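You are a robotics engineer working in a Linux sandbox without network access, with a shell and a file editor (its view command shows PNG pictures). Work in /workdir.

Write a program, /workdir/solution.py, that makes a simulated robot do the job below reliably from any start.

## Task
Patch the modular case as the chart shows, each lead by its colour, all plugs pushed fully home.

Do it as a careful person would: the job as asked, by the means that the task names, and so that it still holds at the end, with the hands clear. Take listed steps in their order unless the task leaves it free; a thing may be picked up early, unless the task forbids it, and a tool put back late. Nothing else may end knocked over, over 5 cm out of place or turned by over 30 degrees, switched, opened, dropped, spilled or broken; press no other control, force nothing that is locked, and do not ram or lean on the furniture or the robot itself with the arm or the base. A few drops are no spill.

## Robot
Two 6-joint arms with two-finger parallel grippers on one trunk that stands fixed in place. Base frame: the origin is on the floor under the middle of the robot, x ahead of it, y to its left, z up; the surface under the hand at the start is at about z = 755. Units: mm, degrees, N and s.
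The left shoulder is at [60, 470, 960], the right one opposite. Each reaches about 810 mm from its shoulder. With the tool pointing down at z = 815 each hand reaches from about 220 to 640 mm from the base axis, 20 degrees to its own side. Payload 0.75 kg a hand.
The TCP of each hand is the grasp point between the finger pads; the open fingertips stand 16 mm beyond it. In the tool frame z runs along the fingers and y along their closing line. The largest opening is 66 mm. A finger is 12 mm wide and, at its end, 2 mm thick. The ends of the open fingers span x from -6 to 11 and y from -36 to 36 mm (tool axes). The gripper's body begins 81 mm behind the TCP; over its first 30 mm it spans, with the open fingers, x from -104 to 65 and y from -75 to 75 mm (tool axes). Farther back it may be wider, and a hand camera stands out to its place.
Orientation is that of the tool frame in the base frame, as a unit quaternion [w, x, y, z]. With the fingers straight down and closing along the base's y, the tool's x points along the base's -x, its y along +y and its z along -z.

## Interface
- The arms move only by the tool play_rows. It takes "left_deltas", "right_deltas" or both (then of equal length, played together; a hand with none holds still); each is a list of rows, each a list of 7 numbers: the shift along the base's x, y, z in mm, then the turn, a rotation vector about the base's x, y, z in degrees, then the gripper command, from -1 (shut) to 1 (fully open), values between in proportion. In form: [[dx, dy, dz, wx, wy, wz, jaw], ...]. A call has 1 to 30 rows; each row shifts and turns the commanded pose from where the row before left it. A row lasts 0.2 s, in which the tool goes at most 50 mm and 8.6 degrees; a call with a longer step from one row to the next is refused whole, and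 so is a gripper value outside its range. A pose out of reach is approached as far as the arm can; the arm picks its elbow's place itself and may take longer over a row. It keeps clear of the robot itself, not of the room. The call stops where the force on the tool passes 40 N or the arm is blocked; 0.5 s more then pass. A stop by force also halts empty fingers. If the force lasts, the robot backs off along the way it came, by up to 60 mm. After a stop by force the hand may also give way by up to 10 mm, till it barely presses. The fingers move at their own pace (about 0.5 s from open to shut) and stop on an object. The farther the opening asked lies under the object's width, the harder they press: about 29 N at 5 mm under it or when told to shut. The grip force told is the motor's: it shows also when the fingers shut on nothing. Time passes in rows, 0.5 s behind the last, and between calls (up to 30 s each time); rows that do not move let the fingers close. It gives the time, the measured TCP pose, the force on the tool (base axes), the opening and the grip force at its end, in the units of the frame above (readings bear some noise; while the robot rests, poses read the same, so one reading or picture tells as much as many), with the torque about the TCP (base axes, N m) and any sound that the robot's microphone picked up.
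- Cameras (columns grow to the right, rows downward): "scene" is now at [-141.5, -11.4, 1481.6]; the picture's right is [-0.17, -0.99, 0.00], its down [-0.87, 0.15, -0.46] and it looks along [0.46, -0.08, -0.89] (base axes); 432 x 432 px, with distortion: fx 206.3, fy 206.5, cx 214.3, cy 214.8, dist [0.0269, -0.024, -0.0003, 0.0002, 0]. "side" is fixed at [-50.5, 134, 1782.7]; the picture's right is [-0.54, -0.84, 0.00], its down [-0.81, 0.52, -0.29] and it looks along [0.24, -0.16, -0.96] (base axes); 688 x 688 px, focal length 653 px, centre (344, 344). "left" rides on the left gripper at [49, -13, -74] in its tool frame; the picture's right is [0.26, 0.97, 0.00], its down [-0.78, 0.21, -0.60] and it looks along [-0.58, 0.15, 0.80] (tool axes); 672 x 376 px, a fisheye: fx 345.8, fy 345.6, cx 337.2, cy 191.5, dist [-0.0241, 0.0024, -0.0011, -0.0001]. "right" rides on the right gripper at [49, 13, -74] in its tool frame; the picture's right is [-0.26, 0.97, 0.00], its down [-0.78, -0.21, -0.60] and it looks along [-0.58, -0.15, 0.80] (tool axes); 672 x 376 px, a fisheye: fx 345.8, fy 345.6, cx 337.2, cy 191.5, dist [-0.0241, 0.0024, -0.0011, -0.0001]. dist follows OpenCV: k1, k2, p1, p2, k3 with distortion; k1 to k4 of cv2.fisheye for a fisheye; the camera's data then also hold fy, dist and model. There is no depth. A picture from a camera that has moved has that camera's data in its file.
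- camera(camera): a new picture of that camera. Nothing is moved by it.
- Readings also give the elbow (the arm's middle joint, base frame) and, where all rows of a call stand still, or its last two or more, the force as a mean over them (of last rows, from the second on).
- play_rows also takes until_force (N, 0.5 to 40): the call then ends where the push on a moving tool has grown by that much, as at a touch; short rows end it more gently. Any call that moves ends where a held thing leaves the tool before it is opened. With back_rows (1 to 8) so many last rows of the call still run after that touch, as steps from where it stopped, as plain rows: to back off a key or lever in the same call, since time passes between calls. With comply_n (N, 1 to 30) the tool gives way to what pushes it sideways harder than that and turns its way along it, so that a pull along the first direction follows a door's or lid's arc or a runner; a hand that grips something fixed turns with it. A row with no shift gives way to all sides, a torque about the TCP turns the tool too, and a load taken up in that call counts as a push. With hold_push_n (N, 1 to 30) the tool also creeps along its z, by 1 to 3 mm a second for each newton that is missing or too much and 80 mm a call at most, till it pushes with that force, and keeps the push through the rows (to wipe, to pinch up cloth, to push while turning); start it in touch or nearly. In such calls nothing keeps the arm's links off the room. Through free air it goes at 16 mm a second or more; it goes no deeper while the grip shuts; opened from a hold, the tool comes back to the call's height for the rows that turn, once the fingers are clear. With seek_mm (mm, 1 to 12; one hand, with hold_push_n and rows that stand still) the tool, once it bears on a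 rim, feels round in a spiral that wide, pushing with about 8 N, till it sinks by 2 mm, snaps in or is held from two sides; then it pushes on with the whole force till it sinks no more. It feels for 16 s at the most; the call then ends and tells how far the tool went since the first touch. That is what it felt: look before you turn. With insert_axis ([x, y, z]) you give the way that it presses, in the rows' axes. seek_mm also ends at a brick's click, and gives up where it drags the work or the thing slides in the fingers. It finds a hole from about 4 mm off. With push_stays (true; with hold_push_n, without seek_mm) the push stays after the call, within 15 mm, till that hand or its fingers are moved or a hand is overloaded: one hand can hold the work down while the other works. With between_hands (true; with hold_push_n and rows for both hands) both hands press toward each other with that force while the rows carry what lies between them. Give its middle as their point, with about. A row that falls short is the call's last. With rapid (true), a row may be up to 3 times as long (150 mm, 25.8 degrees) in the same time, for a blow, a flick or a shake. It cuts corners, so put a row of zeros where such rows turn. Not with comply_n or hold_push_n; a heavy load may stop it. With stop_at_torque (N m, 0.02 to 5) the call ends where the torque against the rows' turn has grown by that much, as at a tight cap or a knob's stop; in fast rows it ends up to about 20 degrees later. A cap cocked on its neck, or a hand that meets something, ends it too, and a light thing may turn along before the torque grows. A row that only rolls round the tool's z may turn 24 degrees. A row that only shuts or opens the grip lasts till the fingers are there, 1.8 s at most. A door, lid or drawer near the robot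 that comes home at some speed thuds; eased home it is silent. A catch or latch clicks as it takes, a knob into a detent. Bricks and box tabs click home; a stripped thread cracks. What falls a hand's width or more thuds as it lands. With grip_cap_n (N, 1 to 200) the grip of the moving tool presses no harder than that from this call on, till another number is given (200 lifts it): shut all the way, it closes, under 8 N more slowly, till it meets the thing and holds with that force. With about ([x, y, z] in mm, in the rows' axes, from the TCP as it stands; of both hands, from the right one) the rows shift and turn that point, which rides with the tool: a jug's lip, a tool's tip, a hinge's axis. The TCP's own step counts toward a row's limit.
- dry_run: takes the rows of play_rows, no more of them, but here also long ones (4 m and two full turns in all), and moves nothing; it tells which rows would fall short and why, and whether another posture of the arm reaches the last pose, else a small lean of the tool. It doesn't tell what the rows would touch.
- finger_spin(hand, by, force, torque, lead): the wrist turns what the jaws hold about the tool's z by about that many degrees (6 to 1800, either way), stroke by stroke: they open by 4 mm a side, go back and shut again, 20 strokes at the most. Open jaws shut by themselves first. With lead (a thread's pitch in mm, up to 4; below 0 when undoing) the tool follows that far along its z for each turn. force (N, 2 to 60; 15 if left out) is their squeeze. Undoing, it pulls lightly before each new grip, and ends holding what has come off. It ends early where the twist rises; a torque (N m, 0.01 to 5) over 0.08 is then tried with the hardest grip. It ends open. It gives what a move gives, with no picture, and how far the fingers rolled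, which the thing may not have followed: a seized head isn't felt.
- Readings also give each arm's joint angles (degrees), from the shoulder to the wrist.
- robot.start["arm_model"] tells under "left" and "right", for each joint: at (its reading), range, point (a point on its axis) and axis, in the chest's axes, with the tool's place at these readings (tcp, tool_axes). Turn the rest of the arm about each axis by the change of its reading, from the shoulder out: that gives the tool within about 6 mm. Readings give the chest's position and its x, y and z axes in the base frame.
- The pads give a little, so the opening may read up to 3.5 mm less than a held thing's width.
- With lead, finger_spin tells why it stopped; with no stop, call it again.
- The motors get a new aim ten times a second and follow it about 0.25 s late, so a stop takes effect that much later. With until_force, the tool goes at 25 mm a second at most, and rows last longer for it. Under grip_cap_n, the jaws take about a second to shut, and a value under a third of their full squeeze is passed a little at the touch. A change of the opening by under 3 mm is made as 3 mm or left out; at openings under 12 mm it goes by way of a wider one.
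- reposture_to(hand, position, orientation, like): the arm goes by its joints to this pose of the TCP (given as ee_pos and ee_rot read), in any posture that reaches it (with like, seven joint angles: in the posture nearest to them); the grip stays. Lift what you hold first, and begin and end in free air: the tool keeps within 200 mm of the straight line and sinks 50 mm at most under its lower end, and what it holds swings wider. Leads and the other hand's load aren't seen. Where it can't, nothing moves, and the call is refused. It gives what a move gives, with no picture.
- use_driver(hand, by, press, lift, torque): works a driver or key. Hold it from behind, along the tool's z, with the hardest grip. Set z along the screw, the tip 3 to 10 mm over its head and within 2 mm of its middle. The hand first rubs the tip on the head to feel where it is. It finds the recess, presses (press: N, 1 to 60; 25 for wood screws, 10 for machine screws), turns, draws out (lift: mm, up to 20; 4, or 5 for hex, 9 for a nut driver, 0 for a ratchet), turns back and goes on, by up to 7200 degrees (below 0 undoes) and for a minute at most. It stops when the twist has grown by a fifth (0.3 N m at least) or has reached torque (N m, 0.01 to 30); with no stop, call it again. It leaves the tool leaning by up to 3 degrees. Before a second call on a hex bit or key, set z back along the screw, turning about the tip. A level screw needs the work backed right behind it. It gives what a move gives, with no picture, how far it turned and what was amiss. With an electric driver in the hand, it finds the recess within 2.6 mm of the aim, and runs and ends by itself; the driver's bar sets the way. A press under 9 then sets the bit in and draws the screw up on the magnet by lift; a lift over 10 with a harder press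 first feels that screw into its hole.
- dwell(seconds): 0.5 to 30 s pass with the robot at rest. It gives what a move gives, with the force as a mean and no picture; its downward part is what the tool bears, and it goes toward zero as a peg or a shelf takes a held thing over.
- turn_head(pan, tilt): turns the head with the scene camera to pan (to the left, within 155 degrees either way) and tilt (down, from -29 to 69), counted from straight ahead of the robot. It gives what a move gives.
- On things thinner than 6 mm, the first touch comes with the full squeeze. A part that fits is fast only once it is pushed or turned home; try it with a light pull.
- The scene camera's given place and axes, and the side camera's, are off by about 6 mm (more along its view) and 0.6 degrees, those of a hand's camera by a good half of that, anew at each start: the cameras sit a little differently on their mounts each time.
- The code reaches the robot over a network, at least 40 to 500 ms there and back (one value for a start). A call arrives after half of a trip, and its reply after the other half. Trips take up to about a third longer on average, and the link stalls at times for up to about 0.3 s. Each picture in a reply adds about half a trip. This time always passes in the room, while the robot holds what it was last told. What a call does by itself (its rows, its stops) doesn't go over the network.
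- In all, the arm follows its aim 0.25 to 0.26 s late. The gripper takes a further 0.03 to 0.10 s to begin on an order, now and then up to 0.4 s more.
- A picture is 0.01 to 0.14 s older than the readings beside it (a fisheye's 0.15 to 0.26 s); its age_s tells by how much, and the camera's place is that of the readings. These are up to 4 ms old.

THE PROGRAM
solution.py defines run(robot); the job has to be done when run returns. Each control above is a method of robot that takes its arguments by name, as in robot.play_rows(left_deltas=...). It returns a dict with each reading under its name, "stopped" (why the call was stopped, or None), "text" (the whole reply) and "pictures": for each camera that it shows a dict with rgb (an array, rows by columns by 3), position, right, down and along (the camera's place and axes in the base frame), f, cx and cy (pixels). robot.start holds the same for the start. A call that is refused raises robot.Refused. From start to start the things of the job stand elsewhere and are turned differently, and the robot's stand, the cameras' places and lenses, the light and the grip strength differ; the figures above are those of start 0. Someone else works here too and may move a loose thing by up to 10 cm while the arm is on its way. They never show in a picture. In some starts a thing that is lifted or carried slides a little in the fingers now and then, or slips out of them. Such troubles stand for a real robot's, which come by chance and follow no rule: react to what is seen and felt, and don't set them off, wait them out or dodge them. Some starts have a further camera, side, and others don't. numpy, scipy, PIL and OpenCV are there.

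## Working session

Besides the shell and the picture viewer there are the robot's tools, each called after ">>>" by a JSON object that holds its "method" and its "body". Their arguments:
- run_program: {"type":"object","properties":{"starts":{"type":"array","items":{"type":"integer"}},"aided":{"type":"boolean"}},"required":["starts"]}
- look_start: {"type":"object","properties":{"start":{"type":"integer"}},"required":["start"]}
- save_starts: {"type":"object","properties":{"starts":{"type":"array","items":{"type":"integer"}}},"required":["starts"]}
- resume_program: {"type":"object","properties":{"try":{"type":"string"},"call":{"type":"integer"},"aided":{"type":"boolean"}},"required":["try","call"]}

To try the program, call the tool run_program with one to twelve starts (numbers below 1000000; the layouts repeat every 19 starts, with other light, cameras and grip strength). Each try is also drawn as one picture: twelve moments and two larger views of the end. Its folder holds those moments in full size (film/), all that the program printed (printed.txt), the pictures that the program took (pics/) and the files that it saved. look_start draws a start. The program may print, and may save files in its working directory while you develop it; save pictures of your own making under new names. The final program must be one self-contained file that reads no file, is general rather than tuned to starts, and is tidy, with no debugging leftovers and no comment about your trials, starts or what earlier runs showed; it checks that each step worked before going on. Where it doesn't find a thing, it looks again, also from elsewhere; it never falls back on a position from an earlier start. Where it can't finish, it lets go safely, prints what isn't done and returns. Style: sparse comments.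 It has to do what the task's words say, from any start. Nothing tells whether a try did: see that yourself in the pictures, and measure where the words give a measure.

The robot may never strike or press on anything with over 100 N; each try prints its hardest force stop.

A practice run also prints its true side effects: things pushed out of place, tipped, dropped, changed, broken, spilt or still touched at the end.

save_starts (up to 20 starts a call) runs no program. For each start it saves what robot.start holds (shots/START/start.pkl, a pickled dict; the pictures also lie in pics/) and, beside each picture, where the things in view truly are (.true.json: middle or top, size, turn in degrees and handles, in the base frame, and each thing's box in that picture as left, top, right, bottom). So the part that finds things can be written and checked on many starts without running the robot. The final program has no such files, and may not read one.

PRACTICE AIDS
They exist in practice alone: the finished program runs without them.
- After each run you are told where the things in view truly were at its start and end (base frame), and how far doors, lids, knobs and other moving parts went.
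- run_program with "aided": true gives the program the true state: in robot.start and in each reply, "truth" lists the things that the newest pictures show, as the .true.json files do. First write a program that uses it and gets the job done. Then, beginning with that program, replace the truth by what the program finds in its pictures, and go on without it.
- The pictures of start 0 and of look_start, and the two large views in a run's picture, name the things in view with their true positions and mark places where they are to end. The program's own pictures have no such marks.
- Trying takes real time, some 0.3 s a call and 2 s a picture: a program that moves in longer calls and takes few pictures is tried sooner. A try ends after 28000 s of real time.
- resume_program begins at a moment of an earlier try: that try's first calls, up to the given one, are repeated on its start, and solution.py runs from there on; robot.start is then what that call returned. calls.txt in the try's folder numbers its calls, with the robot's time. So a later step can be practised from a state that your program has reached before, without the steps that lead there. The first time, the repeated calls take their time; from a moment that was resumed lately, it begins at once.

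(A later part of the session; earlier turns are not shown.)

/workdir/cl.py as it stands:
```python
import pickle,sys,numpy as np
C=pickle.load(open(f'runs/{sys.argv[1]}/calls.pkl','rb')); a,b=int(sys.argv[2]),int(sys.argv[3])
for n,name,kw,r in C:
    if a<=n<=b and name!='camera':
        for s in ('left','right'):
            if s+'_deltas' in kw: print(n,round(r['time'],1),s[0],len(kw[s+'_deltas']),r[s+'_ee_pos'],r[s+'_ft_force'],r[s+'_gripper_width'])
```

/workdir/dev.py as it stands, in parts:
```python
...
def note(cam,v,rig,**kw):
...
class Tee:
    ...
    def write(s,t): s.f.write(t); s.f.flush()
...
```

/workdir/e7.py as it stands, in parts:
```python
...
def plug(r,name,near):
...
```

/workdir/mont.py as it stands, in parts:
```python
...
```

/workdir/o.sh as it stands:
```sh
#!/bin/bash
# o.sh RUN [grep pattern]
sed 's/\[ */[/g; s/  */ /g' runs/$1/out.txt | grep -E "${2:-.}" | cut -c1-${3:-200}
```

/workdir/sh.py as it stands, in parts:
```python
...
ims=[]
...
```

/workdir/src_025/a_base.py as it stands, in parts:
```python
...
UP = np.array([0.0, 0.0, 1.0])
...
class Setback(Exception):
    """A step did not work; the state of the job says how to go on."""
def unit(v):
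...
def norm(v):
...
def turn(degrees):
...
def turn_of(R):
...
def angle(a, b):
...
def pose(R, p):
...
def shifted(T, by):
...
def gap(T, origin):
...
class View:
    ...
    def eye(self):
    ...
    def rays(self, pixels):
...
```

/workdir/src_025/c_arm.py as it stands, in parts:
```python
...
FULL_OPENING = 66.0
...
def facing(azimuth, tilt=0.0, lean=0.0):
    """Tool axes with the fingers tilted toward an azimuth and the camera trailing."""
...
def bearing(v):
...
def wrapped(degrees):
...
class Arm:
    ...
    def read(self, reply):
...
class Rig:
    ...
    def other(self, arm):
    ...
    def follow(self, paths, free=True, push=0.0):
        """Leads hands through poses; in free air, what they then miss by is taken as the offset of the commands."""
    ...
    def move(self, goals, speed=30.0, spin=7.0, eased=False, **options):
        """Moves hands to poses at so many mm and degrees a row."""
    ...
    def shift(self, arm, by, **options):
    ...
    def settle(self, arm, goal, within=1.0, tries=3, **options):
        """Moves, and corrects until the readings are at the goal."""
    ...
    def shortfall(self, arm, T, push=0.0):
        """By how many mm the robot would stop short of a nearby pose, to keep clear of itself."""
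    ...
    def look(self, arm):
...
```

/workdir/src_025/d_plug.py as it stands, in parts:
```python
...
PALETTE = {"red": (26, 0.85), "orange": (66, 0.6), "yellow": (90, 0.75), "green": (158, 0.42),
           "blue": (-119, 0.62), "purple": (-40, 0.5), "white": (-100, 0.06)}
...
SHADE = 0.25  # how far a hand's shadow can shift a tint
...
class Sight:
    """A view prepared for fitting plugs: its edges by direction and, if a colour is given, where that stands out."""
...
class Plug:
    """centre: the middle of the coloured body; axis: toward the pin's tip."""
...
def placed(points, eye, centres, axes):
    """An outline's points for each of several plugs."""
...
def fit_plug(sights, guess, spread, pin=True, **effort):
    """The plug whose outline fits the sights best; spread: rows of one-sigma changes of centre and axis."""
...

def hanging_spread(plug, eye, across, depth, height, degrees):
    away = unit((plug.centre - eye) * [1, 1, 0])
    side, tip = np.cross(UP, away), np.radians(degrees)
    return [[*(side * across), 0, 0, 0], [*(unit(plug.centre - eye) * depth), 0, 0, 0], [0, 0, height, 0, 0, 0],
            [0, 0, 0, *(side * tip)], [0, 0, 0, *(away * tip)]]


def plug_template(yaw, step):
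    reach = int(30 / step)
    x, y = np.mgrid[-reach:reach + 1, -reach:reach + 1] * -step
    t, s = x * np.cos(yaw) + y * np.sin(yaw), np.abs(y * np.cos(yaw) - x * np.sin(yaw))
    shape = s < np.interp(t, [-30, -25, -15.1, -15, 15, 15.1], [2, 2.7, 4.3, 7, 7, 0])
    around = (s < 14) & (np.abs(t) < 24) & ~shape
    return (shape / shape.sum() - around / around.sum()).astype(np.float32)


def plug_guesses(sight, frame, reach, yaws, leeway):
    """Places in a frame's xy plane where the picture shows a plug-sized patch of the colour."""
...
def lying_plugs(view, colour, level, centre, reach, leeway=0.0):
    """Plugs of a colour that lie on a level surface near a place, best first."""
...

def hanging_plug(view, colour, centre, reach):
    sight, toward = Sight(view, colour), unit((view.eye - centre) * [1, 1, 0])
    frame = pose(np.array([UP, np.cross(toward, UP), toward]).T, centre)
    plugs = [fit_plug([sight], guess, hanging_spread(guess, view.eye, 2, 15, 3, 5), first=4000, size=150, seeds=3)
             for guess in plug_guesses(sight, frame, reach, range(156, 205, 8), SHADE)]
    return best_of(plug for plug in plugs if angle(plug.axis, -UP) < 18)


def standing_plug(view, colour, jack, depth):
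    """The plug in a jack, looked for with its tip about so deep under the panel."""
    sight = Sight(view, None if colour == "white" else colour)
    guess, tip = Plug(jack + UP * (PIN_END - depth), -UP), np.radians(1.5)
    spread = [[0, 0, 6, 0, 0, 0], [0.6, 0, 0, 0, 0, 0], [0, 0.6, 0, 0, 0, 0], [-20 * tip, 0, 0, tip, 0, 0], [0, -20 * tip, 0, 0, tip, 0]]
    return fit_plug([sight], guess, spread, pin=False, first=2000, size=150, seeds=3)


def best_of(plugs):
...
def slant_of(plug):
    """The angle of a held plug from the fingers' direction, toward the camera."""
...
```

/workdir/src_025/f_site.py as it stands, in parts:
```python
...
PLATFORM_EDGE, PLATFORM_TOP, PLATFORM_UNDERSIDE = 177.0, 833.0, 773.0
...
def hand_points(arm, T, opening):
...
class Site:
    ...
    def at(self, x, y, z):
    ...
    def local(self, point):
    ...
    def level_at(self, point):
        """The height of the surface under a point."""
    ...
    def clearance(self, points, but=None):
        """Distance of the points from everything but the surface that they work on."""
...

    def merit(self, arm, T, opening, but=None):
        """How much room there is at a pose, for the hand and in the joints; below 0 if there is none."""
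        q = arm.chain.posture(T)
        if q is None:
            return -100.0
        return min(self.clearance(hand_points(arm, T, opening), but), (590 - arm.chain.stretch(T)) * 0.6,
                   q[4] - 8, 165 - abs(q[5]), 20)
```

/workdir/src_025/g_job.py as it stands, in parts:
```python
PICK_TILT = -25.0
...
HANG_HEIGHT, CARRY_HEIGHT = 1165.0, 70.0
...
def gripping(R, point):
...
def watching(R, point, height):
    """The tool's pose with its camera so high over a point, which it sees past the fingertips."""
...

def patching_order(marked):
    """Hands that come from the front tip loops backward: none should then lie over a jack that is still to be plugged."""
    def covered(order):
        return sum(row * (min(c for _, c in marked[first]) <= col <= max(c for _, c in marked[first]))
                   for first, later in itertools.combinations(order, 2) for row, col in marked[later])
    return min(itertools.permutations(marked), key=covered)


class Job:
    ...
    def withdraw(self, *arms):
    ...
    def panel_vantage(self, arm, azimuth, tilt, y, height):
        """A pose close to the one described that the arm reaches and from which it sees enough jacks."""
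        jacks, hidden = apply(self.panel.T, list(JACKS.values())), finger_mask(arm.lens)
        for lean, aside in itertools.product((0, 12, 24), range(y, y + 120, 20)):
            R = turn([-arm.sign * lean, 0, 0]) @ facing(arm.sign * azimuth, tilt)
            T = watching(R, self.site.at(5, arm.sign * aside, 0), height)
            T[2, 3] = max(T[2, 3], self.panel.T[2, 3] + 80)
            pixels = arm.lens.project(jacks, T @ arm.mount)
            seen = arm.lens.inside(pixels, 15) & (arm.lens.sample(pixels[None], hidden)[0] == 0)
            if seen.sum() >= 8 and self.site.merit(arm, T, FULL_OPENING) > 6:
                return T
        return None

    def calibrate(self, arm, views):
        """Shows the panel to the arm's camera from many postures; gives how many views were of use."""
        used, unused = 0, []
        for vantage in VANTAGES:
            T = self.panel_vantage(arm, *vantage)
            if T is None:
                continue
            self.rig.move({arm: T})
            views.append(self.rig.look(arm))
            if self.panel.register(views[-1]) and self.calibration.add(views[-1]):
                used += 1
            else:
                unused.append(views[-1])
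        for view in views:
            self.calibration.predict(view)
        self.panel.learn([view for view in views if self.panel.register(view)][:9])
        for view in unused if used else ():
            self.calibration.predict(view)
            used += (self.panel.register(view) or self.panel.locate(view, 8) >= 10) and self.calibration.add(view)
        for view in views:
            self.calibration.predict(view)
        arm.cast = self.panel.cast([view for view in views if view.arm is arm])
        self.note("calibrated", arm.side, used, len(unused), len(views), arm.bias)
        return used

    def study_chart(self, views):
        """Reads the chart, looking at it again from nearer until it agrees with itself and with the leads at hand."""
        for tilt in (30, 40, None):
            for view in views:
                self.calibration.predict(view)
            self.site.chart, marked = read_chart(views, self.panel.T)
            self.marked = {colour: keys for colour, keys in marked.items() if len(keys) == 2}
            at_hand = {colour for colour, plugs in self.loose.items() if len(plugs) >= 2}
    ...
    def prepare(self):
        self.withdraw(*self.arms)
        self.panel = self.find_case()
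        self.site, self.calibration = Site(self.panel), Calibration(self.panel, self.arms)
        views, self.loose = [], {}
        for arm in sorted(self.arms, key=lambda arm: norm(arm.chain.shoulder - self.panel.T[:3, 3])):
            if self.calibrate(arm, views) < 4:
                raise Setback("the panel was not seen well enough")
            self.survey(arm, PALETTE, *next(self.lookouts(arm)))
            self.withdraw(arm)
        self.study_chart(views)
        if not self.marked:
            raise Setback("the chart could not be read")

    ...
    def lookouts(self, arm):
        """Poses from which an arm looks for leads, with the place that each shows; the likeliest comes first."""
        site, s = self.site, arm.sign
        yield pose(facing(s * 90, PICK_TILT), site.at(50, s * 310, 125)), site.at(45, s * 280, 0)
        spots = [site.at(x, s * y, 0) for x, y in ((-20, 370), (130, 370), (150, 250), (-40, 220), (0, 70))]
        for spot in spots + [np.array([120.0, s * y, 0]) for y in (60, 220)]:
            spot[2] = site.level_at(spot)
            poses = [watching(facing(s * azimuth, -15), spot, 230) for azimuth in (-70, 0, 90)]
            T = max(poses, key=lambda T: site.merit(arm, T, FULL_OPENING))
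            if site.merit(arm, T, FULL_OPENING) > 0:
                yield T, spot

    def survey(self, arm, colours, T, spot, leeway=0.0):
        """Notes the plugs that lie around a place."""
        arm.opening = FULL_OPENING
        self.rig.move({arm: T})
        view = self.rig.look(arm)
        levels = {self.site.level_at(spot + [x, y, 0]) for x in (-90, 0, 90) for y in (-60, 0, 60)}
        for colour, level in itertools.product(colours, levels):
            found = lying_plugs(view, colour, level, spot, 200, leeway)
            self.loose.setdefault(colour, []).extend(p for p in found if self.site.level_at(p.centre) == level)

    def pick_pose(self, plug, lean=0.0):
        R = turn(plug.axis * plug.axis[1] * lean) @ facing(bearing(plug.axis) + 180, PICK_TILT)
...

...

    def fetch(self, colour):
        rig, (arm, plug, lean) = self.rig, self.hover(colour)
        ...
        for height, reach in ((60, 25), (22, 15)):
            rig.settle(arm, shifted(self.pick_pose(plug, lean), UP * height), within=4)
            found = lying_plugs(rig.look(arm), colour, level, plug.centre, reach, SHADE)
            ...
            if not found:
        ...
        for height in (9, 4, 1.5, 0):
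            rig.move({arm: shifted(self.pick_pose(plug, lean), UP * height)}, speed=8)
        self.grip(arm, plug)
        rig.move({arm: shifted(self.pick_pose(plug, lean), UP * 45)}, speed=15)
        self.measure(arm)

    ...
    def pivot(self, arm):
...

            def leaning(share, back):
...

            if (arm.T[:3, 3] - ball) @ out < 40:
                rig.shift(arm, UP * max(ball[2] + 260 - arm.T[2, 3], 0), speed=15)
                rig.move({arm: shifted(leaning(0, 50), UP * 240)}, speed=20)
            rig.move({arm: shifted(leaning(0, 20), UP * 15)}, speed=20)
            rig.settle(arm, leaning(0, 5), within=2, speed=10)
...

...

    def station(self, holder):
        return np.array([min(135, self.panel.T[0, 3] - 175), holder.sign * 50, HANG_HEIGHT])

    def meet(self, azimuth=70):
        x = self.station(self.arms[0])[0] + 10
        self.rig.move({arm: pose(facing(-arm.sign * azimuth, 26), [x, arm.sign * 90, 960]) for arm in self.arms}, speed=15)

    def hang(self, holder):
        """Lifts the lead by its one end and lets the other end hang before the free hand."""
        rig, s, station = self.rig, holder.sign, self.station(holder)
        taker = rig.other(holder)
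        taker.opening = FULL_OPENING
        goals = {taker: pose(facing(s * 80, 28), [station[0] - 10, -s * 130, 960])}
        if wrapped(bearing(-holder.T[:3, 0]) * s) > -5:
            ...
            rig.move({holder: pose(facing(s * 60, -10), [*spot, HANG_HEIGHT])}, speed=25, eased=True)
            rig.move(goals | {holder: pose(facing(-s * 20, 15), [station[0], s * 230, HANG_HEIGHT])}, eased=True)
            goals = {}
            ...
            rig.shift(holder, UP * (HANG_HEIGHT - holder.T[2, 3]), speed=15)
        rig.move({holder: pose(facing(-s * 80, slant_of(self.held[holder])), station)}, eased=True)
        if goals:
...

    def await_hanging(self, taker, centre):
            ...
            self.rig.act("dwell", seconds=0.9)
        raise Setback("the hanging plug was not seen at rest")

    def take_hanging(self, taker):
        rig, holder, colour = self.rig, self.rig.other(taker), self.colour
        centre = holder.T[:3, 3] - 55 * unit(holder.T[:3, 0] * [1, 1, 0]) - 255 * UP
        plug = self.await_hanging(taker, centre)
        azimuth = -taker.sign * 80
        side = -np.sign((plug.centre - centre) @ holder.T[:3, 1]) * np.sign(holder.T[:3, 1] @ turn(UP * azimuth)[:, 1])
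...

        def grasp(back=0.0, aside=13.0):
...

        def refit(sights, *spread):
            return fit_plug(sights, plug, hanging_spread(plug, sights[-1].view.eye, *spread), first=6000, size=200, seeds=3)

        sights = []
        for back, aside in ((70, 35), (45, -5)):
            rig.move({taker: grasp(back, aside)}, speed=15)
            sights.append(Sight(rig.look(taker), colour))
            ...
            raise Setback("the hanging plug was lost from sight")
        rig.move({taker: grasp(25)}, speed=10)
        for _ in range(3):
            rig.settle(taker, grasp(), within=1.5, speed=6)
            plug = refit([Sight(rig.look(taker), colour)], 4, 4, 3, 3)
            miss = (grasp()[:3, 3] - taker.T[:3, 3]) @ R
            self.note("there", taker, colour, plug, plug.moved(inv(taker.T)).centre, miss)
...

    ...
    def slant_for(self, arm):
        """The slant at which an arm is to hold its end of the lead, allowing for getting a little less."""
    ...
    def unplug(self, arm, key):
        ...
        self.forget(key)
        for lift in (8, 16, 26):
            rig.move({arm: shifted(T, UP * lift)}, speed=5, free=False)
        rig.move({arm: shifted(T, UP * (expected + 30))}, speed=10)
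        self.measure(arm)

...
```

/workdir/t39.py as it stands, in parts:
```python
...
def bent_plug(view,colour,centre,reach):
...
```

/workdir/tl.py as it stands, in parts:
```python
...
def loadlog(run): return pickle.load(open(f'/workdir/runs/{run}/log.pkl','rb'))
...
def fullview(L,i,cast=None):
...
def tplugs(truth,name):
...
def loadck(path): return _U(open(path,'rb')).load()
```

View /workdir/v/a.png

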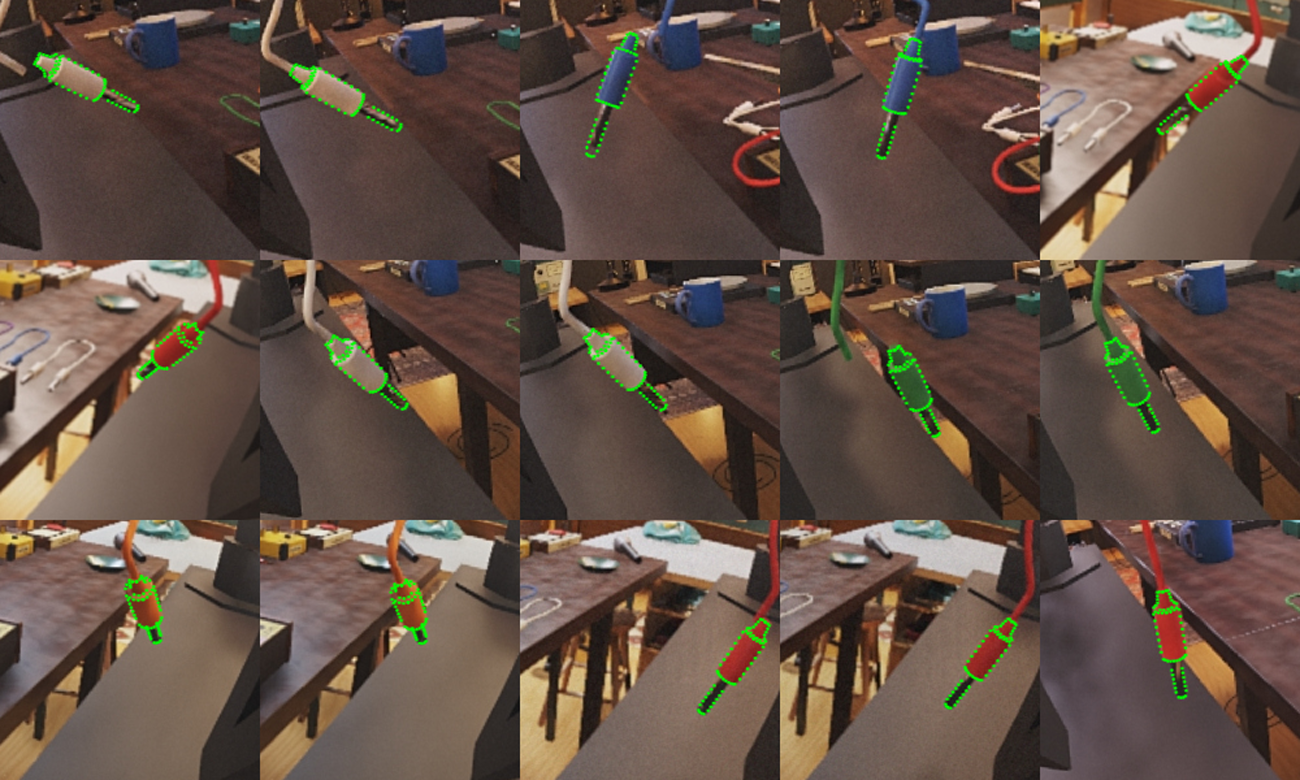

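```bash
cd /workdir && cat > t40.py <<'E'
from t39 import *
import multiprocessing as mp
def one(r):
    out=[]; L=loadlog(r)
    for i,e in enumerate(L):
        if 'await' in e['name'] and 'await' not in L[i+1]['name']:
            v=fullview(L,i); v.T=e['T0']; H=e['arms']['left' if e['cam']=='right' else 'right']['T']
            centre=H[:3,3]-55*unit(H[:3,0]*[1,1,0])-255*UP
            p,n=bent_plug(v,e['colour'],centre,70); s=hanging_plug(v,e['colour'],centre,70)
            T=[k for k in tplugs(e['truth'],e['colour']) if k[0][2]<1000]
            out.append((r,i,e['colour'],s.score,p.score,angle(s.axis,-UP),angle(p.axis,-UP),T[0][2] if T else -1,norm(p.centre-s.centre)))
    return out
R=[os.path.basename(f) for f in sorted(glob.glob('runs/02[23]_start*'))]+['024_start32','024_start45']
O=sum(mp.Pool(2).map(one,R),[]); A=np.array([o[3:] for o in O])
print(len(A)); 
for k,n in enumerate('s.score b.score s.tilt b.tilt true dist'.split()): print(n,np.percentile(A[:,k],[0,5,50,95,100]))
print('gain',np.percentile(A[:,1]-A[:,0],[0,5,50,95,100]))
for o in O:
    if o[6]>12 or abs(o[4]-o[3])>0.04: print(o[:3],np.round(o[3:],2))
E
time python3 t40.py
```

```text
122
s.score [0.   0.   0.59 0.66 0.68]
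b.score [0.38 0.53 0.6  0.66 0.68]
s.tilt [ 0.    0.    3.78  7.99 17.55]
b.tilt [ 0.18  1.41  4.84 51.97 58.83]
true [-1. -1.  3. 50. 90.]
dist [  0.03   0.16   1.28 949.43 959.77]
gain [-0.14 -0.    0.    0.58  0.63]
('022_start107', 107, 'purple') [ 0.52  0.53  2.42 25.56 -1.    3.7 ]
('022_start7', 167, 'blue') [ 0.37  0.62  2.09 21.71 23.   51.83]
('022_start7', 179, 'blue') [ 0.36  0.63  4.63 21.1  23.   72.5 ]
('022_start7', 191, 'blue') [ 0.38  0.63  4.48 22.05 23.   50.36]
('022_start7', 203, 'blue') [ 0.34  0.63 10.37 21.37 23.   44.84]
('022_start7', 215, 'blue') [  0.     0.63   0.    21.01  23.   918.1 ]
('022_start7', 227, 'blue') [ 0.61  0.62 17.55 21.3  23.   15.1 ]
('022_start7', 289, 'orange') [ 0.43  0.5   8.07 58.71 51.   75.12]
('022_start7', 313, 'blue') [  0.     0.61   0.    47.42  50.   949.13]
('022_start7', 325, 'blue') [  0.     0.58   0.    49.64  50.   959.77]
('022_start7', 337, 'blue') [  0.     0.59   0.    51.48  50.   950.05]
('022_start7', 349, 'blue') [  0.     0.58   0.    52.02  50.   956.5 ]
('022_start7', 361, 'blue') [  0.     0.58   0.    51.86  50.   954.53]
('022_start7', 373, 'blue') [  0.     0.61   0.    51.81  50.   949.44]
('022_start7', 385, 'blue') [  0.     0.59   0.    51.73  50.   954.93]
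('022_start7', 397, 'blue') [  0.     0.6    0.    51.97  50.   949.67]
('022_start7', 423, 'orange') [  0.44   0.51   5.36  55.21  59.   112.57]
('022_start7', 428, 'orange') [  0.46   0.54   3.36  57.71  59.   110.04]
('022_start7', 442, 'orange') [  0.43   0.53   4.1   58.83  59.   120.29]
('022_start7', 456, 'orange') [  0.39   0.53  13.93  57.41  59.   108.42]
('022_start7', 468, 'orange') [  0.42   0.38   4.41  50.71  90.   177.54]
('022_start7', 491, 'orange') [  0.42   0.54   5.67  38.27  30.   100.66]
('022_start7', 503, 'orange') [  0.4    0.57   8.79  32.    30.   119.74]
('022_start7', 515, 'orange') [  0.36   0.56  12.57  29.41  30.   101.01]
('023_start30', 50, 'white') [ 0.57  0.43  1.67 14.21  3.   74.02]
real	1m3.463s
user	1m57.785s
sys	0m2.607s
```

```bash
cd /workdir && cat > t41.py <<'E'
from tl import *
def plan(j,taker,plug,slant):
    kink=angle(plug.axis,-UP)
    bend,cord=turn(unit(np.cross(-UP,plug.axis))*kink),plug.centre-45*plug.axis+np.outer(range(0,200,5),UP)
    out=[]
    for az in range(0,360,10):
      for lean in (0,):
        R=bend@facing(az,slant,lean); T=gripping(R,plug.centre)
        ahead=unit(np.cross(R[:,1],UP)); ahead*=np.sign(ahead@-R[:,0]+ahead@R[:,2])
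        off=abs(wrapped(bearing(ahead)+taker.sign*80))
        if off>65: continue
        g=np.linalg.norm(hand_points(taker,T,66)[:,None]-cord,axis=2).min()-8
        m=min(j.site.merit(taker,shifted(T,-ahead*b),66) for b in (0,70))
        out.append((min(m,g),m,g,off,angle(R[:,2],-UP)))
    return max(out,key=lambda o:min(o[0],10)-o[3]/20)
for ck in ('runs/024_start28/ck_273.pkl','runs/023_start46/'):
    if ck.endswith('/'): ck=sorted(glob.glob(ck+'ck_*'))[3]
    j=loadck(ck); print(ck,j.panel.T[:3,3],j.station(j.arms[0]))
    for taker in j.arms:
        holder=j.rig.other(taker); st=j.station(holder)
        print(taker.side,'holder merits',[(az,round(j.site.merit(holder,pose(facing(-holder.sign*az,25),st),14))) for az in (0,20,40,60,80,100,120,140)])
        for tilt in (20,35,50):
            row=[]
            for d in range(0,360,30):
                a=[np.sin(np.radians(tilt))*np.cos(np.radians(d)),np.sin(np.radians(tilt))*np.sin(np.radians(d)),-np.cos(np.radians(tilt))]
                o=plan(j,taker,Plug([st[0],0,925],a),27); row.append(f'{d}:{o[1]:.0f}/{o[2]:.0f}/{o[3]:.0f}')
            print(' ',tilt,' '.join(row))
E
python3 t41.py
```

```text
runs/024_start28/ck_273.pkl [295.61 -45.08 807.74] [ 120.61   50.   1165.  ]
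left holder merits [(0, 11), (20, 20), (40, 20), (60, 20), (80, 20), (100, 20), (120, 20), (140, 20)]
  20 0:20/-0/1 30:20/-0/9 60:20/-0/39 90:20/-4/1 120:20/-0/59 150:20/-0/29 180:20/-0/1 210:18/-0/9 240:18/-0/39 270:7/-2/18 300:-2/-2/8 330:13/-0/29
  35 0:20/14/2 30:20/14/32 60:20/14/62 90:20/-4/25 120:20/2/58 150:20/14/52 180:20/14/22 210:20/17/4 240:10/20/4 270:11/20/18 300:16/18/3 330:19/20/5
  50 0:20/12/20 30:20/12/50 60:17/0/50 90:3/-2/18 120:14/-2/8 150:20/6/55 180:20/12/40 210:20/12/10 240:20/22/3 270:-1/28/10 300:18/28/0 330:20/17/2
right holder merits [(0, 11), (20, 20), (40, 20), (60, 20), (80, 20), (100, 20), (120, 20), (140, 20)]
  20 0:20/-0/1 30:12/-0/29 60:-2/-2/8 90:7/-2/18 120:18/-0/39 150:18/-0/9 180:20/-0/1 210:20/-0/29 240:20/-0/59 270:20/-4/1 300:20/-0/39 330:20/-0/9
  35 0:20/14/2 30:19/20/5 60:16/18/3 90:11/20/18 120:10/20/4 150:20/17/4 180:20/14/22 210:20/14/52 240:20/2/58 270:20/-4/25 300:20/14/62 330:20/14/32
  50 0:20/12/20 30:20/17/2 60:18/28/0 90:-1/28/10 120:20/22/3 150:20/12/10 180:20/12/40 210:20/6/55 240:14/-2/8 270:3/-2/18 300:17/0/50 330:20/12/50
runs/023_start46/ck_223.pkl [ 255.22 -148.95  807.39] [  80.22   50.   1165.  ]
left holder merits [(0, 9), (20, 20), (40, 20), (60, 20), (80, 20), (100, 20), (120, 20), (140, 20)]
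  20 0:20/-0/1 30:20/-0/9 60:20/-0/39 90:20/-4/1 120:20/-0/59 150:20/-0/29 180:20/-0/1 210:15/-0/9 240:20/-0/39 270:-1/-2/1 300:4/-2/8 330:13/-0/29
  35 0:20/14/2 30:20/14/32 60:20/14/62 90:20/-4/25 120:20/2/58 150:20/14/52 180:20/14/22 210:20/17/4 240:13/16/5 270:11/20/34 300:20/18/3 330:20/20/5
  50 0:20/12/20 30:20/12/50 60:12/0/50 90:2/-2/18 120:20/-2/8 150:20/6/55 180:20/12/40 210:20/12/10 240:20/22/3 270:-6/25/18 300:20/28/0 330:20/17/2
right holder merits [(0, 9), (20, 20), (40, 20), (60, 20), (80, 20), (100, 20), (120, 20), (140, 20)]
  20 0:20/-0/1 30:13/-0/29 60:4/-2/8 90:-1/-2/1 120:20/-0/39 150:15/-0/9 180:20/-0/1 210:20/-0/29 240:20/-0/59 270:20/-4/1 300:20/-0/39 330:20/-0/9
  35 0:20/14/2 30:20/20/5 60:20/18/3 90:11/20/34 120:13/16/5 150:20/17/4 180:20/14/22 210:20/14/52 240:20/2/58 270:20/-4/25 300:20/14/62 330:20/14/32
  50 0:20/12/20 30:20/17/2 60:20/28/0 90:-6/25/18 120:20/22/3 150:20/12/10 180:20/12/40 210:20/6/55 240:20/-2/8 270:2/-2/18 300:12/0/50 330:20/12/50
```

```bash
cd /workdir && cat > t42.py <<'E'
from tl import *
r,ck,colour,a,b=sys.argv[1:6]
j=loadck(f'runs/{r}/ck_{ck}.pkl'); L=loadlog(r)
for i in range(int(a),int(b)):
    e=L[i]
    if 'survey' not in e['name']: continue
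    v=fullview(L,i); v.T=e['T0']
    for level in (j.site.desk,j.panel.T[2,3],PLATFORM_TOP):
        ray=v.rays(np.array([[336,188.]]))[0]; spot=v.eye+ray*(level-v.eye[2])/ray[2]
        for p in lying_plugs(v,colour,level,spot,200,0.15):
            if j.site.level_at(p.centre)!=level: continue
            print(i,e['cam'],round(level),f'{p.score:.2f}',j.site.local(p.centre).round(),round(bearing(p.axis)))
            for arm in j.arms:
                print('    ',arm.side,[[round(j.site.merit(arm,gripping(turn(p.axis*lean)@facing(bearing(p.axis)+180,tilt),p.centre-2*p.axis),28)) for lean in (-24,-12,0,12,24)] for tilt in (-25,-38)])
E
python3 t42.py 024_start28 671 purple 178 196
```

```text
179 right 756 0.51 [  99. -246.  -44.] 29
     left [[-100, -100, -100, -100, -100], [-100, -100, -100, -100, -100]]
     right [[0, 6, -100, 7, 7], [1, 9, -100, 9, 6]]
188 right 756 0.52 [ 100. -246.  -44.] 30
     left [[-100, -100, -100, -100, -100], [-100, -100, -100, -100, -100]]
     right [[2, 5, -5, 8, 7], [1, 9, -100, 9, 6]]
189 right 756 0.55 [  56. -207.  -44.] 31
     left [[-100, -100, -100, -100, -100], [-100, -100, -100, -100, -100]]
     right [[-4, 6, -5, 3, 6], [-6, 2, 12, 9, 6]]
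189 right 756 0.46 [ 101. -245.  -44.] 30
     left [[-100, -100, -100, -100, -100], [-100, -100, -100, -100, -100]]
     right [[1, 5, -5, 8, 6], [1, 9, -100, 9, 6]]
191 right 756 0.54 [  56. -205.  -44.] 31
     left [[-100, -100, -100, -100, -100], [-100, -100, -100, -100, -100]]
     right [[-3, 4, -5, 4, 6], [-6, 2, 12, 9, 6]]
191 right 756 0.47 [ 100. -245.  -44.] 30
     left [[-100, -100, -100, -100, -100], [-100, -100, -100, -100, -100]]
     right [[1, 5, -5, 8, 7], [1, 9, -100, 9, 7]]
192 right 756 0.55 [  57. -207.  -44.] 31
     left [[-100, -100, -100, -100, -100], [-100, -100, -100, -100, -100]]
     right [[-4, 6, -5, 3, 6], [-6, 2, 12, 9, 6]]
193 right 756 0.44 [  56. -207.  -44.] 31
     left [[-100, -100, -100, -100, -100], [-100, -100, -100, -100, -100]]
     right [[-3, 5, -5, 3, 7], [-6, 2, 12, 9, 6]]
```

```bash
cd /workdir && ./o.sh 024_start21 "p(28[0-9]|29[0-9]|30[0-9]) .*(lying|state)|#129[0-9]" 200; python3 cl.py 024_start21 1285 1299; python3 sh.py 024_start21 "[289,305,306,307]" 2 0.9
```

```text
#1228 t=1473 p289 state red [] []
 >>#1298 ['stopped in row 1 (right hand): the force on the tool passed its limit at 42 N (the readings are from after the stop); the commanded pose is now the measured one']
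#1298 t=1603 p307 state red [] []
1286 1588.8 r 11 [335.2, -68.2, 943.9] [-19.3, -25.5, -1.8] 64.2
1289 1593.7 r 11 [239.0, -322.2, 1061.2] [6.1, 5.5, 4.4] 65.7
1290 1596.7 r 12 [346.6, -133.2, 943.9] [-11.6, -9.5, -2.4] 27.6
1292 1597.9 r 3 [350.1, -128.6, 892.4] [4.7, 2.8, 12.1] 27.9
1293 1598.7 r 1 [349.6, -126.9, 886.1] [7.2, 4.7, 13.3] 28.2
1294 1599.5 r 1 [348.5, -127.8, 883.5] [-2.8, -2.4, 9.2] 28.8
1297 1601.8 r 2 [350.2, -122.0, 872.2] [3.2, -2.6, 36.7] 26.4
1298 1602.7 r 1 [350.0, -120.7, 872.3] [-0.7, -0.6, 4.3] 27.3
1299 1604.1 l 3 [234.6, 331.1, 1051.7] [-1.1, 1.2, -0.9] 26.1
361
```

View /workdir/v/a.png

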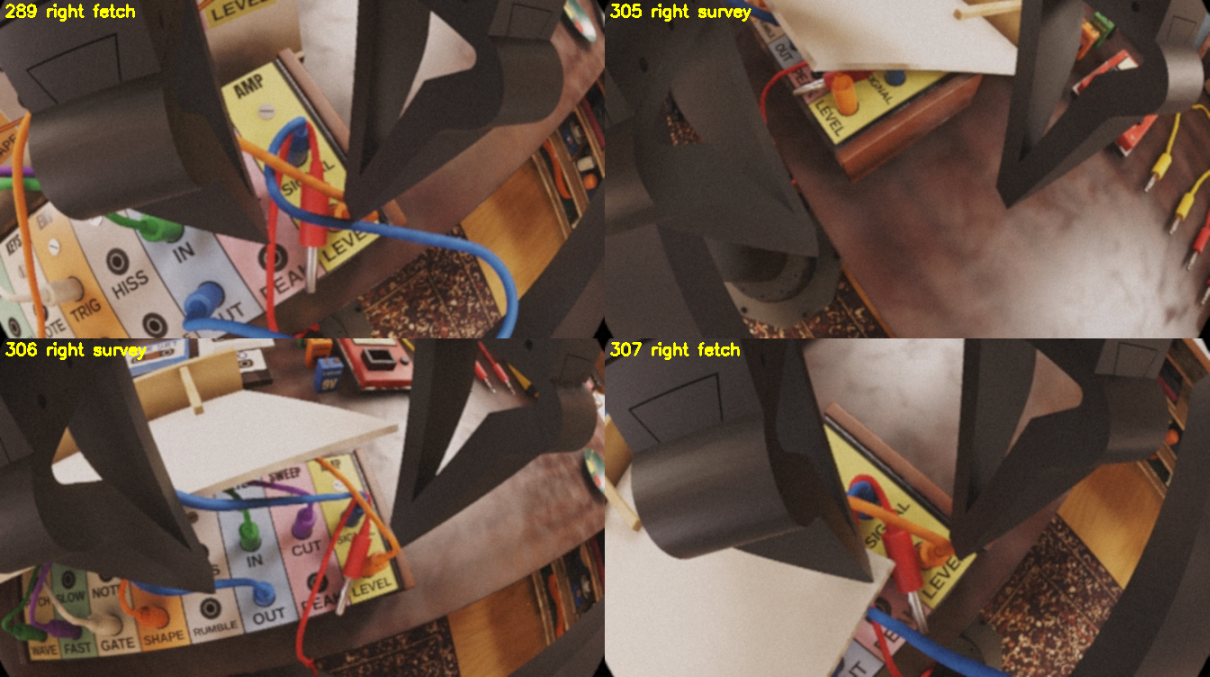

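```bash
cd /workdir && python3 - <<'E'
def edit(path,pairs):
    s=open(path).read()
    for a,b in pairs:
        if isinstance(a,tuple):
            i=s.index(a[0]); k=s.index(a[1],i); s=s[:i]+b+s[k:]
        else:
            assert s.count(a)==1,(a,s.count(a)); s=s.replace(a,b)
    open(path,'w').write(s)
edit('src/d_plug.py',[
(("def hanging_spread","def plug_template"),'''def hanging_spread(plug, eye, across, depth, height, degrees):
    sight, tip = unit(plug.centre - eye), np.radians(degrees)
    side, swing = unit(np.cross(UP, sight)), unit(np.cross(plug.axis, sight))
    return [[*(side * across), 0, 0, 0], [*(sight * depth), 0, 0, 0], [0, 0, height, 0, 0, 0],
            [0, 0, 0, *(swing * tip)], [0, 0, 0, *(np.cross(swing, plug.axis) * tip)]]


'''),
(("def hanging_plug","def standing_plug"),'''def hanging_plug(view, colour, centre, reach):
    """The plug at the end of a hanging lead: plumb, or held aslant by a kink in the cord."""
    sight, toward = Sight(view, colour), unit((view.eye - centre) * [1, 1, 0])
    frame = pose(np.array([UP, np.cross(toward, UP), toward]).T, centre)

    def likeliest(most, pitches, *spread):
        flat = itertools.islice(plug_guesses(sight, frame, reach, range(180 - most, 181 + most, 8), SHADE), 12 // len(pitches))
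        guesses = [Plug(guess.centre, guess.axis + pitch * toward) for guess in flat for pitch in pitches]
        plugs = [fit_plug([sight], p, hanging_spread(p, view.eye, *spread), first=4000, size=170, seeds=3) for p in guesses]
        return best_of(plug for plug in plugs if angle(plug.axis, -UP) < most)

    plumb, aslant = likeliest(16, [0], 2, 15, 3, 5), likeliest(64, [-0.7, 0, 0.7], 3, 18, 4, 14)
    return aslant if aslant.score > plumb.score + 0.04 else plumb


'''),
])
edit('src/f_site.py',[
('''    def merit(self, arm, T, opening, but=None):''','''    def passable(self, arm, T):
        """Whether the hand's straight way to a pose keeps well clear of everything."""
        route = arm.route(T)
        return min(self.clearance(hand_points(arm, route(s), FULL_OPENING)) for s in np.linspace(0, 1, 16)) > 18

    def merit(self, arm, T, opening, but=None):'''),
])
edit('src/g_job.py',[
('''def patching_order''','''def taking(plug, R, side, back=0.0, aside=0.0):
    """The tool's pose at a hanging plug, or so far short of it; set off to a side, it lets the cord pass the hand's body."""
    ahead = unit(np.cross(R[:, 1], UP))
    across = np.cross(ahead, UP) * (13 * side + aside * (side or 1))
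    return shifted(gripping(R, plug.centre - 3 * plug.axis), ahead * (1.5 - back) + across)


def patching_order'''),
('''        """Poses from which an arm looks for leads, with the place that each shows; the likeliest comes first."""''',
 '''        """Poses from which an arm looks for leads, with the place that each shows; the likeliest comes first."""'''),
(('''        spots = [site.at(x, s * y, 0)''','''    def survey'''),'''        spots = [site.at(x, s * y, 0) for x, y in ((-20, 370), (130, 370), (110, 240), (-40, 220), (-20, 70))]
        for spot in spots + [np.array([120.0, s * y, 0]) for y in (60, 220)]:
            spot[2] = site.level_at(spot)
            poses = [watching(facing(s * azimuth, -15), spot, 230) for azimuth in (-70, -20, 90, 40)]
            T = next((T for T in poses if site.merit(arm, T, FULL_OPENING) > 10 and site.passable(arm, T)), None)
            if T is not None:
                yield T, spot

'''),
('''        view = self.rig.look(arm)
        levels =''','''        view = self.rig.look(arm)
        self.withdraw(arm)
        levels ='''),
('''            self.survey(arm, PALETTE, *next(self.lookouts(arm)))
            self.withdraw(arm)
''','''            self.survey(arm, PALETTE, *next(self.lookouts(arm)))
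'''),
(('''    def pick_pose''','''    def fetch'''),'''    def pick_pose(self, plug, lean, height=0.0):
        """A positive lean takes the hand's body away from the robot."""
        R = turn(plug.axis * np.copysign(1, plug.axis[1]) * lean) @ facing(bearing(plug.axis) + 180, PICK_TILT)
        return gripping(R, plug.centre - 2 * plug.axis + UP * height)

    def leans(self, arm, plug):
        """How much room there is to take a lying plug, for each lean that leaves any."""
        rooms = {lean: min(self.site.merit(arm, self.pick_pose(plug, lean, height), 28) for height in (0, 65))
                 for lean in (0, 8, 16, 24, -8, -16, -24)}
        return {lean: room for lean, room in rooms.items() if room > 0.5}

    def picks(self, colour):
        """The ends of the likeliest lead of a colour that can be taken, each with an arm; the easiest comes first."""
        plugs = self.loose.get(colour, [])
        best = max(plugs, key=lambda p: p.score - norm(p.centre - self.panel.T[:3, 3]) / 2000, default=None)
        ends = [p for p in plugs if norm(p.centre - best.centre) < 300 and p.score > best.score - 0.1]
        options = [(arm, p, leans) for p in ends for arm in self.arms if (leans := self.leans(arm, p))]
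        return sorted(options, key=lambda option: -option[2].get(0, 0) - option[1].score)

    def search(self, colour):
        for count in (1, None):
            for arm in self.arms:
                for lookout in itertools.islice(self.lookouts(arm), count):
                    self.loose[colour] = []
                    self.survey(arm, [colour], *lookout, leeway=0.15)
                    if self.picks(colour):
                        return
        raise Setback("the lead was not found where a hand can take it")

    def hover(self, colour):
        """Brings a hand over an end of the lead; gives the arm, the plug and the lean that clears the robot's body."""
        if not self.picks(colour):
            self.search(colour)
        options = self.picks(colour)
        del self.loose[colour]
        for arm, plug, leans in options:
            least = min(leans, key=abs)
            T, arm.opening = self.pick_pose(plug, least, 130), 28
            if not self.site.passable(arm, T):
                continue
            self.rig.move({arm: T})
            for lean, allowed in [*((lean, 0) for lean in leans), (least, 5)]:
                if self.rig.shortfall(arm, self.pick_pose(plug, lean, allowed - 5)) <= allowed:
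                    return arm, plug, lean
            self.withdraw(arm)
        raise Setback("the lead lies where no hand gets at it")

'''),
("shifted(self.pick_pose(plug, lean), UP * height), within=4","self.pick_pose(plug, lean, height), within=4"),
("rig.move({arm: shifted(self.pick_pose(plug, lean), UP * height)}, speed=8)","rig.move({arm: self.pick_pose(plug, lean, height)}, speed=8)"),
("shifted(self.pick_pose(plug, lean), UP * 45)","self.pick_pose(plug, lean, 45)"),
('''                rig.shift(arm, UP * max(ball[2] + 260 - arm.T[2, 3], 0), speed=15)
                rig.move({arm: shifted(leaning(0, 50), UP * 240)}, speed=20)
''','''                rig.shift(arm, UP * max(HANG_HEIGHT - 40 - arm.T[2, 3], 0), speed=15)
                rig.move({arm: shifted(leaning(0, 70), UP * 300 - self.panel.T[:3, 0] * 40)}, speed=20)
'''),
(('''    def station''','''    def meet'''),'''    def plumb_line(self):
        """Where a lead is hung: a point level with the hand that holds it."""
        return np.array([min(145, self.panel.T[0, 3] - 165), 0, HANG_HEIGHT])

    def station(self, holder, azimuth=80):
        R = facing(-holder.sign * azimuth, slant_of(self.held[holder]))
        return pose(R, self.plumb_line() + 55 * unit(R[:, 0] * [1, 1, 0]) - [0, 4 * holder.sign, 0])

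'''),
("        x = self.station(self.arms[0])[0] + 10\n","        x = self.plumb_line()[0]\n"),
("rig, s, station = self.rig, holder.sign, self.station(holder)","rig, s, x = self.rig, holder.sign, self.plumb_line()[0]"),
("[station[0] - 10, -s * 130, 960]","[x - 20, -s * 130, 960]"),
("[station[0], s * 230, HANG_HEIGHT]","[x - 10, s * 230, HANG_HEIGHT]"),
("rig.move({holder: pose(facing(-s * 80, slant_of(self.held[holder])), station)}, eased=True)","rig.move({holder: self.station(holder)}, eased=True)"),
('''        raise Setback("the hanging plug was not seen at rest")
''','''        return None

    def way_to(self, taker, plug, side):
        """The tool's axes for taking a hanging plug, and the side to set it off to; None if the hand has no room."""
        slant, kink, azimuth = self.slant_for(taker) + 2, angle(plug.axis, -UP), -taker.sign * 80
        if kink < 12:
            return facing(azimuth, slant, 9 * side), side
        bend = turn(unit(np.cross(-UP, plug.axis)) * kink)
        cord = plug.centre - 45 * plug.axis + np.outer(range(0, 200, 5), UP)

        def room(R, side):
            T = taking(plug, R, side)
            gaps = np.linalg.norm(hand_points(taker, T, FULL_OPENING)[:, None] - cord, axis=2)
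            merits = [self.site.merit(taker, taking(plug, R, side, back), FULL_OPENING) for back in (0, 67)]
            return min(gaps.min() - 8, *merits, 10)

        ways = [(bend @ facing(azimuth + off, slant, 9 * side), side) for off in range(-60, 61, 15) for side in (0, -1, 1)]
        ways = [(room(R, side) - 3 * abs(side) - angle(R[:, 1], facing(azimuth)[:, 1]) / 25, R, side) for R, side in ways]
        merit, R, side = max(ways, key=lambda way: way[0])
        return (R, side) if merit > -2 else None

    def offer(self, holder, taker):
        """Turns the hanging lead until the free hand has a way to its plug; gives the plug and that way."""
        for azimuth in (None, 35, 130):
            if azimuth:
                self.rig.move({holder: self.station(holder, azimuth)}, speed=10, spin=3, eased=True)
            centre = holder.T[:3, 3] - 55 * unit(holder.T[:3, 0] * [1, 1, 0]) - 255 * UP
            plug = self.await_hanging(taker, centre)
            way = plug and self.way_to(taker, plug, int(np.copysign(1, (centre - plug.centre)[0] * taker.sign)))
            self.note("way", way and (turn_of(way[0] @ facing(-taker.sign * 80, 27).T), way[1]))
            if way:
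                return plug, way
        raise Setback("the hanging plug was not seen at rest where the hand can take it")
'''),
(('''        rig, holder, colour = self.rig, self.rig.other(taker), self.colour
        centre''','''        def refit'''),'''        rig, holder, colour = self.rig, self.rig.other(taker), self.colour
        plug, way = self.offer(holder, taker)

'''),
('''((70, 35), (45, -5)):
            rig.move({taker: grasp(back, aside)}, speed=15)''','''((67, 42), (43, -5)):
            rig.move({taker: taking(plug, *way, back, aside)}, speed=15)'''),
("grasp(25)","taking(plug, *way, 24, 7)"),
("rig.settle(taker, grasp(), within","rig.settle(taker, taking(plug, *way), within"),
("miss = (grasp()[:3, 3] - taker.T[:3, 3]) @ R","miss = gap(taking(plug, *way), taker.T)[:3] @ taker.T[:3, :3]"),
('''        for lift in (8, 16, 26):
            rig.move({arm: shifted(T, UP * lift)}, speed=5, free=False)
''','''        for pull in range(6, 34, 3):
            risen = arm.T[2, 3] - T[2, 3]
            if risen < 14:
                rig.follow({arm: [shifted(T, UP * (risen + 3))] * 2}, free=False, push=-pull)
                self.note("pull", pull, gap(arm.T, T)[:3], arm.force)
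'''),
])
E
python3 - <<'E'
import numpy as np
exec(open('/workdir/tl.py').read())
# sign check of the side rule against the old one
for s in (1,-1):
    az=-s*80; H=facing(s*80,25)
    for dx in (5,-5):
        d=np.array([dx,0,0.]); old=-np.sign(d@H[:,1])*np.sign(H[:,1]@turn(UP*az)[:,1])
        print(s,dx,old,int(np.copysign(1,-dx*s)))
        R=facing(az,27,9*old); p=Plug([0,0,0],-UP); across=turn(UP*az)[:,1]*old
        for (b,a),(b2,a2) in zip(((70,35),(45,-5),(25,13),(0,13)),((67,42),(43,-5),(24,7),(0,0))):
            o=shifted(gripping(R,p.centre-3*p.axis),unit(R[:,2]*[1,1,0])*(1.5-b)-across*a); print('   ',gap(taking(p,R,old,b2,a2),o)[:3])
E
```

```text
1 5 -1.0 -1
    [-0.11 -0.    0.  ]
    [ 0.24 -0.04  0.  ]
    [0.1  0.05 0.  ]
    [0.45 0.01 0.  ]
1 -5 1.0 1
    [0.1  0.03 0.  ]
    [-0.21 -0.12  0.  ]
    [-0.11  0.02  0.  ]
    [-0.42 -0.14  0.  ]
-1 5 1.0 1
    [-0.11  0.    0.  ]
    [0.24 0.04 0.  ]
    [ 0.1  -0.05  0.  ]
    [ 0.45 -0.01  0.  ]
-1 -5 -1.0 -1
    [ 0.1  -0.03  0.  ]
    [-0.21  0.12  0.  ]
    [-0.11 -0.02  0.  ]
    [-0.42  0.14  0.  ]
```

```bash
cd /workdir && cat > t43.py <<'E'
from tl import *
import multiprocessing as mp
def one(r):
    out=[]
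    for ck in sorted(glob.glob(r+'/ck_*.pkl')):
        j=loadck(ck)
        if j.held or j.placed() or j.colour not in j.loose: continue
        plugs=j.loose[j.colour]
        if not plugs: out.append((ck,'none')); continue
        best=max(plugs,key=lambda p:p.score-norm(p.centre-j.panel.T[:3,3])/2000)
        ends=[p for p in plugs if norm(p.centre-best.centre)<300 and p.score>best.score-0.1]
        old=sorted([(j.site.merit(a,j.pick_pose(p,0),28)+p.score,a,p) for p in ends for a in j.arms],key=lambda o:-o[0])[0]
        new=j.picks(j.colour); a,p,leans=new[0]
        route=a.route(j.pick_pose(p,min(leans,key=abs),130)); c=min(j.site.clearance(hand_points(a,route(s),66)) for s in np.linspace(0,1,16))
        n=[len(list(j.lookouts(x))) for x in j.arms] if j.colour=='red' else None
        out.append((ck[5:],j.colour,p is old[2] and a is old[1],round(old[0]),round(leans.get(0,-1)),len(leans),round(c),round(abs(j.site.local(p.centre)[1])-178),n))
    return out
R=sorted(glob.glob('runs/02[23]_start*'))+['runs/024_start32','runs/024_start45']
O=sum(mp.Pool(2).map(one,R),[]); print(len(O))
for o in O:
    if len(o)<3 or not o[2] or o[6]<40 or o[7]<45 or o[8]: print(o)
E
time python3 t43.py
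```

```text
96
('022_start0/ck_62.pkl', 'red', True, 13, 12, 5, 122, 80, [7, 7])
('022_start0/ck_767.pkl', 'orange', True, 13, 13, 7, 36, 90, None)
('022_start107/ck_466.pkl', 'purple', True, 13, 12, 6, 39, 103, None)
('022_start107/ck_62.pkl', 'red', True, 15, 15, 7, 141, 101, [8, 7])
('022_start107/ck_738.pkl', 'orange', True, 15, 15, 7, 36, 84, None)
('022_start27/ck_487.pkl', 'purple', True, 12, 11, 7, 33, 91, None)
('022_start27/ck_65.pkl', 'red', True, 2, 2, 4, 77, 63, [6, 7])
('022_start27/ck_821.pkl', 'orange', True, 13, 13, 6, 35, 91, None)
('022_start3/ck_62.pkl', 'red', True, 13, 13, 6, 127, 104, [7, 7])
('022_start48/ck_62.pkl', 'red', True, 13, 13, 7, 114, 78, [7, 8])
('022_start7/ck_62.pkl', 'red', True, 13, 13, 5, 111, 93, [6, 8])
('022_start7/ck_974.pkl', 'orange', True, 13, 12, 7, 35, 101, None)
('023_start20/ck_460.pkl', 'purple', True, 12, 11, 7, 30, 96, None)
('023_start20/ck_62.pkl', 'red', True, 13, 13, 5, 119, 70, [8, 7])
('023_start20/ck_719.pkl', 'orange', True, 13, 13, 7, 38, 79, None)
('023_start23/ck_451.pkl', 'purple', True, 12, 11, 7, 33, 86, None)
('023_start23/ck_59.pkl', 'red', True, 13, 12, 5, 123, 81, [6, 7])
('023_start23/ck_768.pkl', 'orange', True, 13, 13, 6, 34, 90, None)
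('023_start26/ck_65.pkl', 'red', True, 13, 12, 6, 111, 94, [6, 8])
('023_start26/ck_791.pkl', 'orange', True, 13, 13, 7, 32, 113, None)
('023_start30/ck_473.pkl', 'purple', True, 14, 13, 5, 38, 95, None)
('023_start30/ck_62.pkl', 'red', True, 13, 13, 7, 118, 71, [6, 7])
('023_start30/ck_752.pkl', 'orange', True, 13, 13, 4, 36, 91, None)
('023_start33/ck_477.pkl', 'purple', True, 14, 13, 7, 36, 95, None)
('023_start33/ck_65.pkl', 'red', True, 2, 1, 4, 74, 101, [7, 7])
('023_start35/ck_65.pkl', 'red', True, 12, 11, 5, 113, 67, [8, 7])
('023_start35/ck_716.pkl', 'orange', True, 13, 13, 7, 33, 78, None)
('023_start36/ck_62.pkl', 'red', True, 13, 13, 6, 113, 71, [7, 7])
('023_start36/ck_821.pkl', 'orange', True, 13, 13, 6, 33, 82, None)
('023_start46/ck_496.pkl', 'purple', True, 13, 12, 7, 37, 92, None)
('023_start46/ck_62.pkl', 'red', True, 3, 3, 4, 77, 63, [6, 7])
('023_start46/ck_760.pkl', 'orange', True, 13, 13, 6, 39, 91, None)
('024_start32/ck_459.pkl', 'purple', True, 13, 12, 7, 37, 92, None)
('024_start32/ck_65.pkl', 'red', True, 13, 13, 6, 143, 130, [8, 7])
('024_start32/ck_726.pkl', 'orange', True, 13, 12, 7, 35, 90, None)
('024_start45/ck_62.pkl', 'red', True, 13, 13, 5, 111, 94, [6, 8])
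('024_start45/ck_757.pkl', 'orange', True, 13, 13, 7, 35, 101, None)
real	0m6.011s
user	0m6.747s
sys	0m1.004s
```

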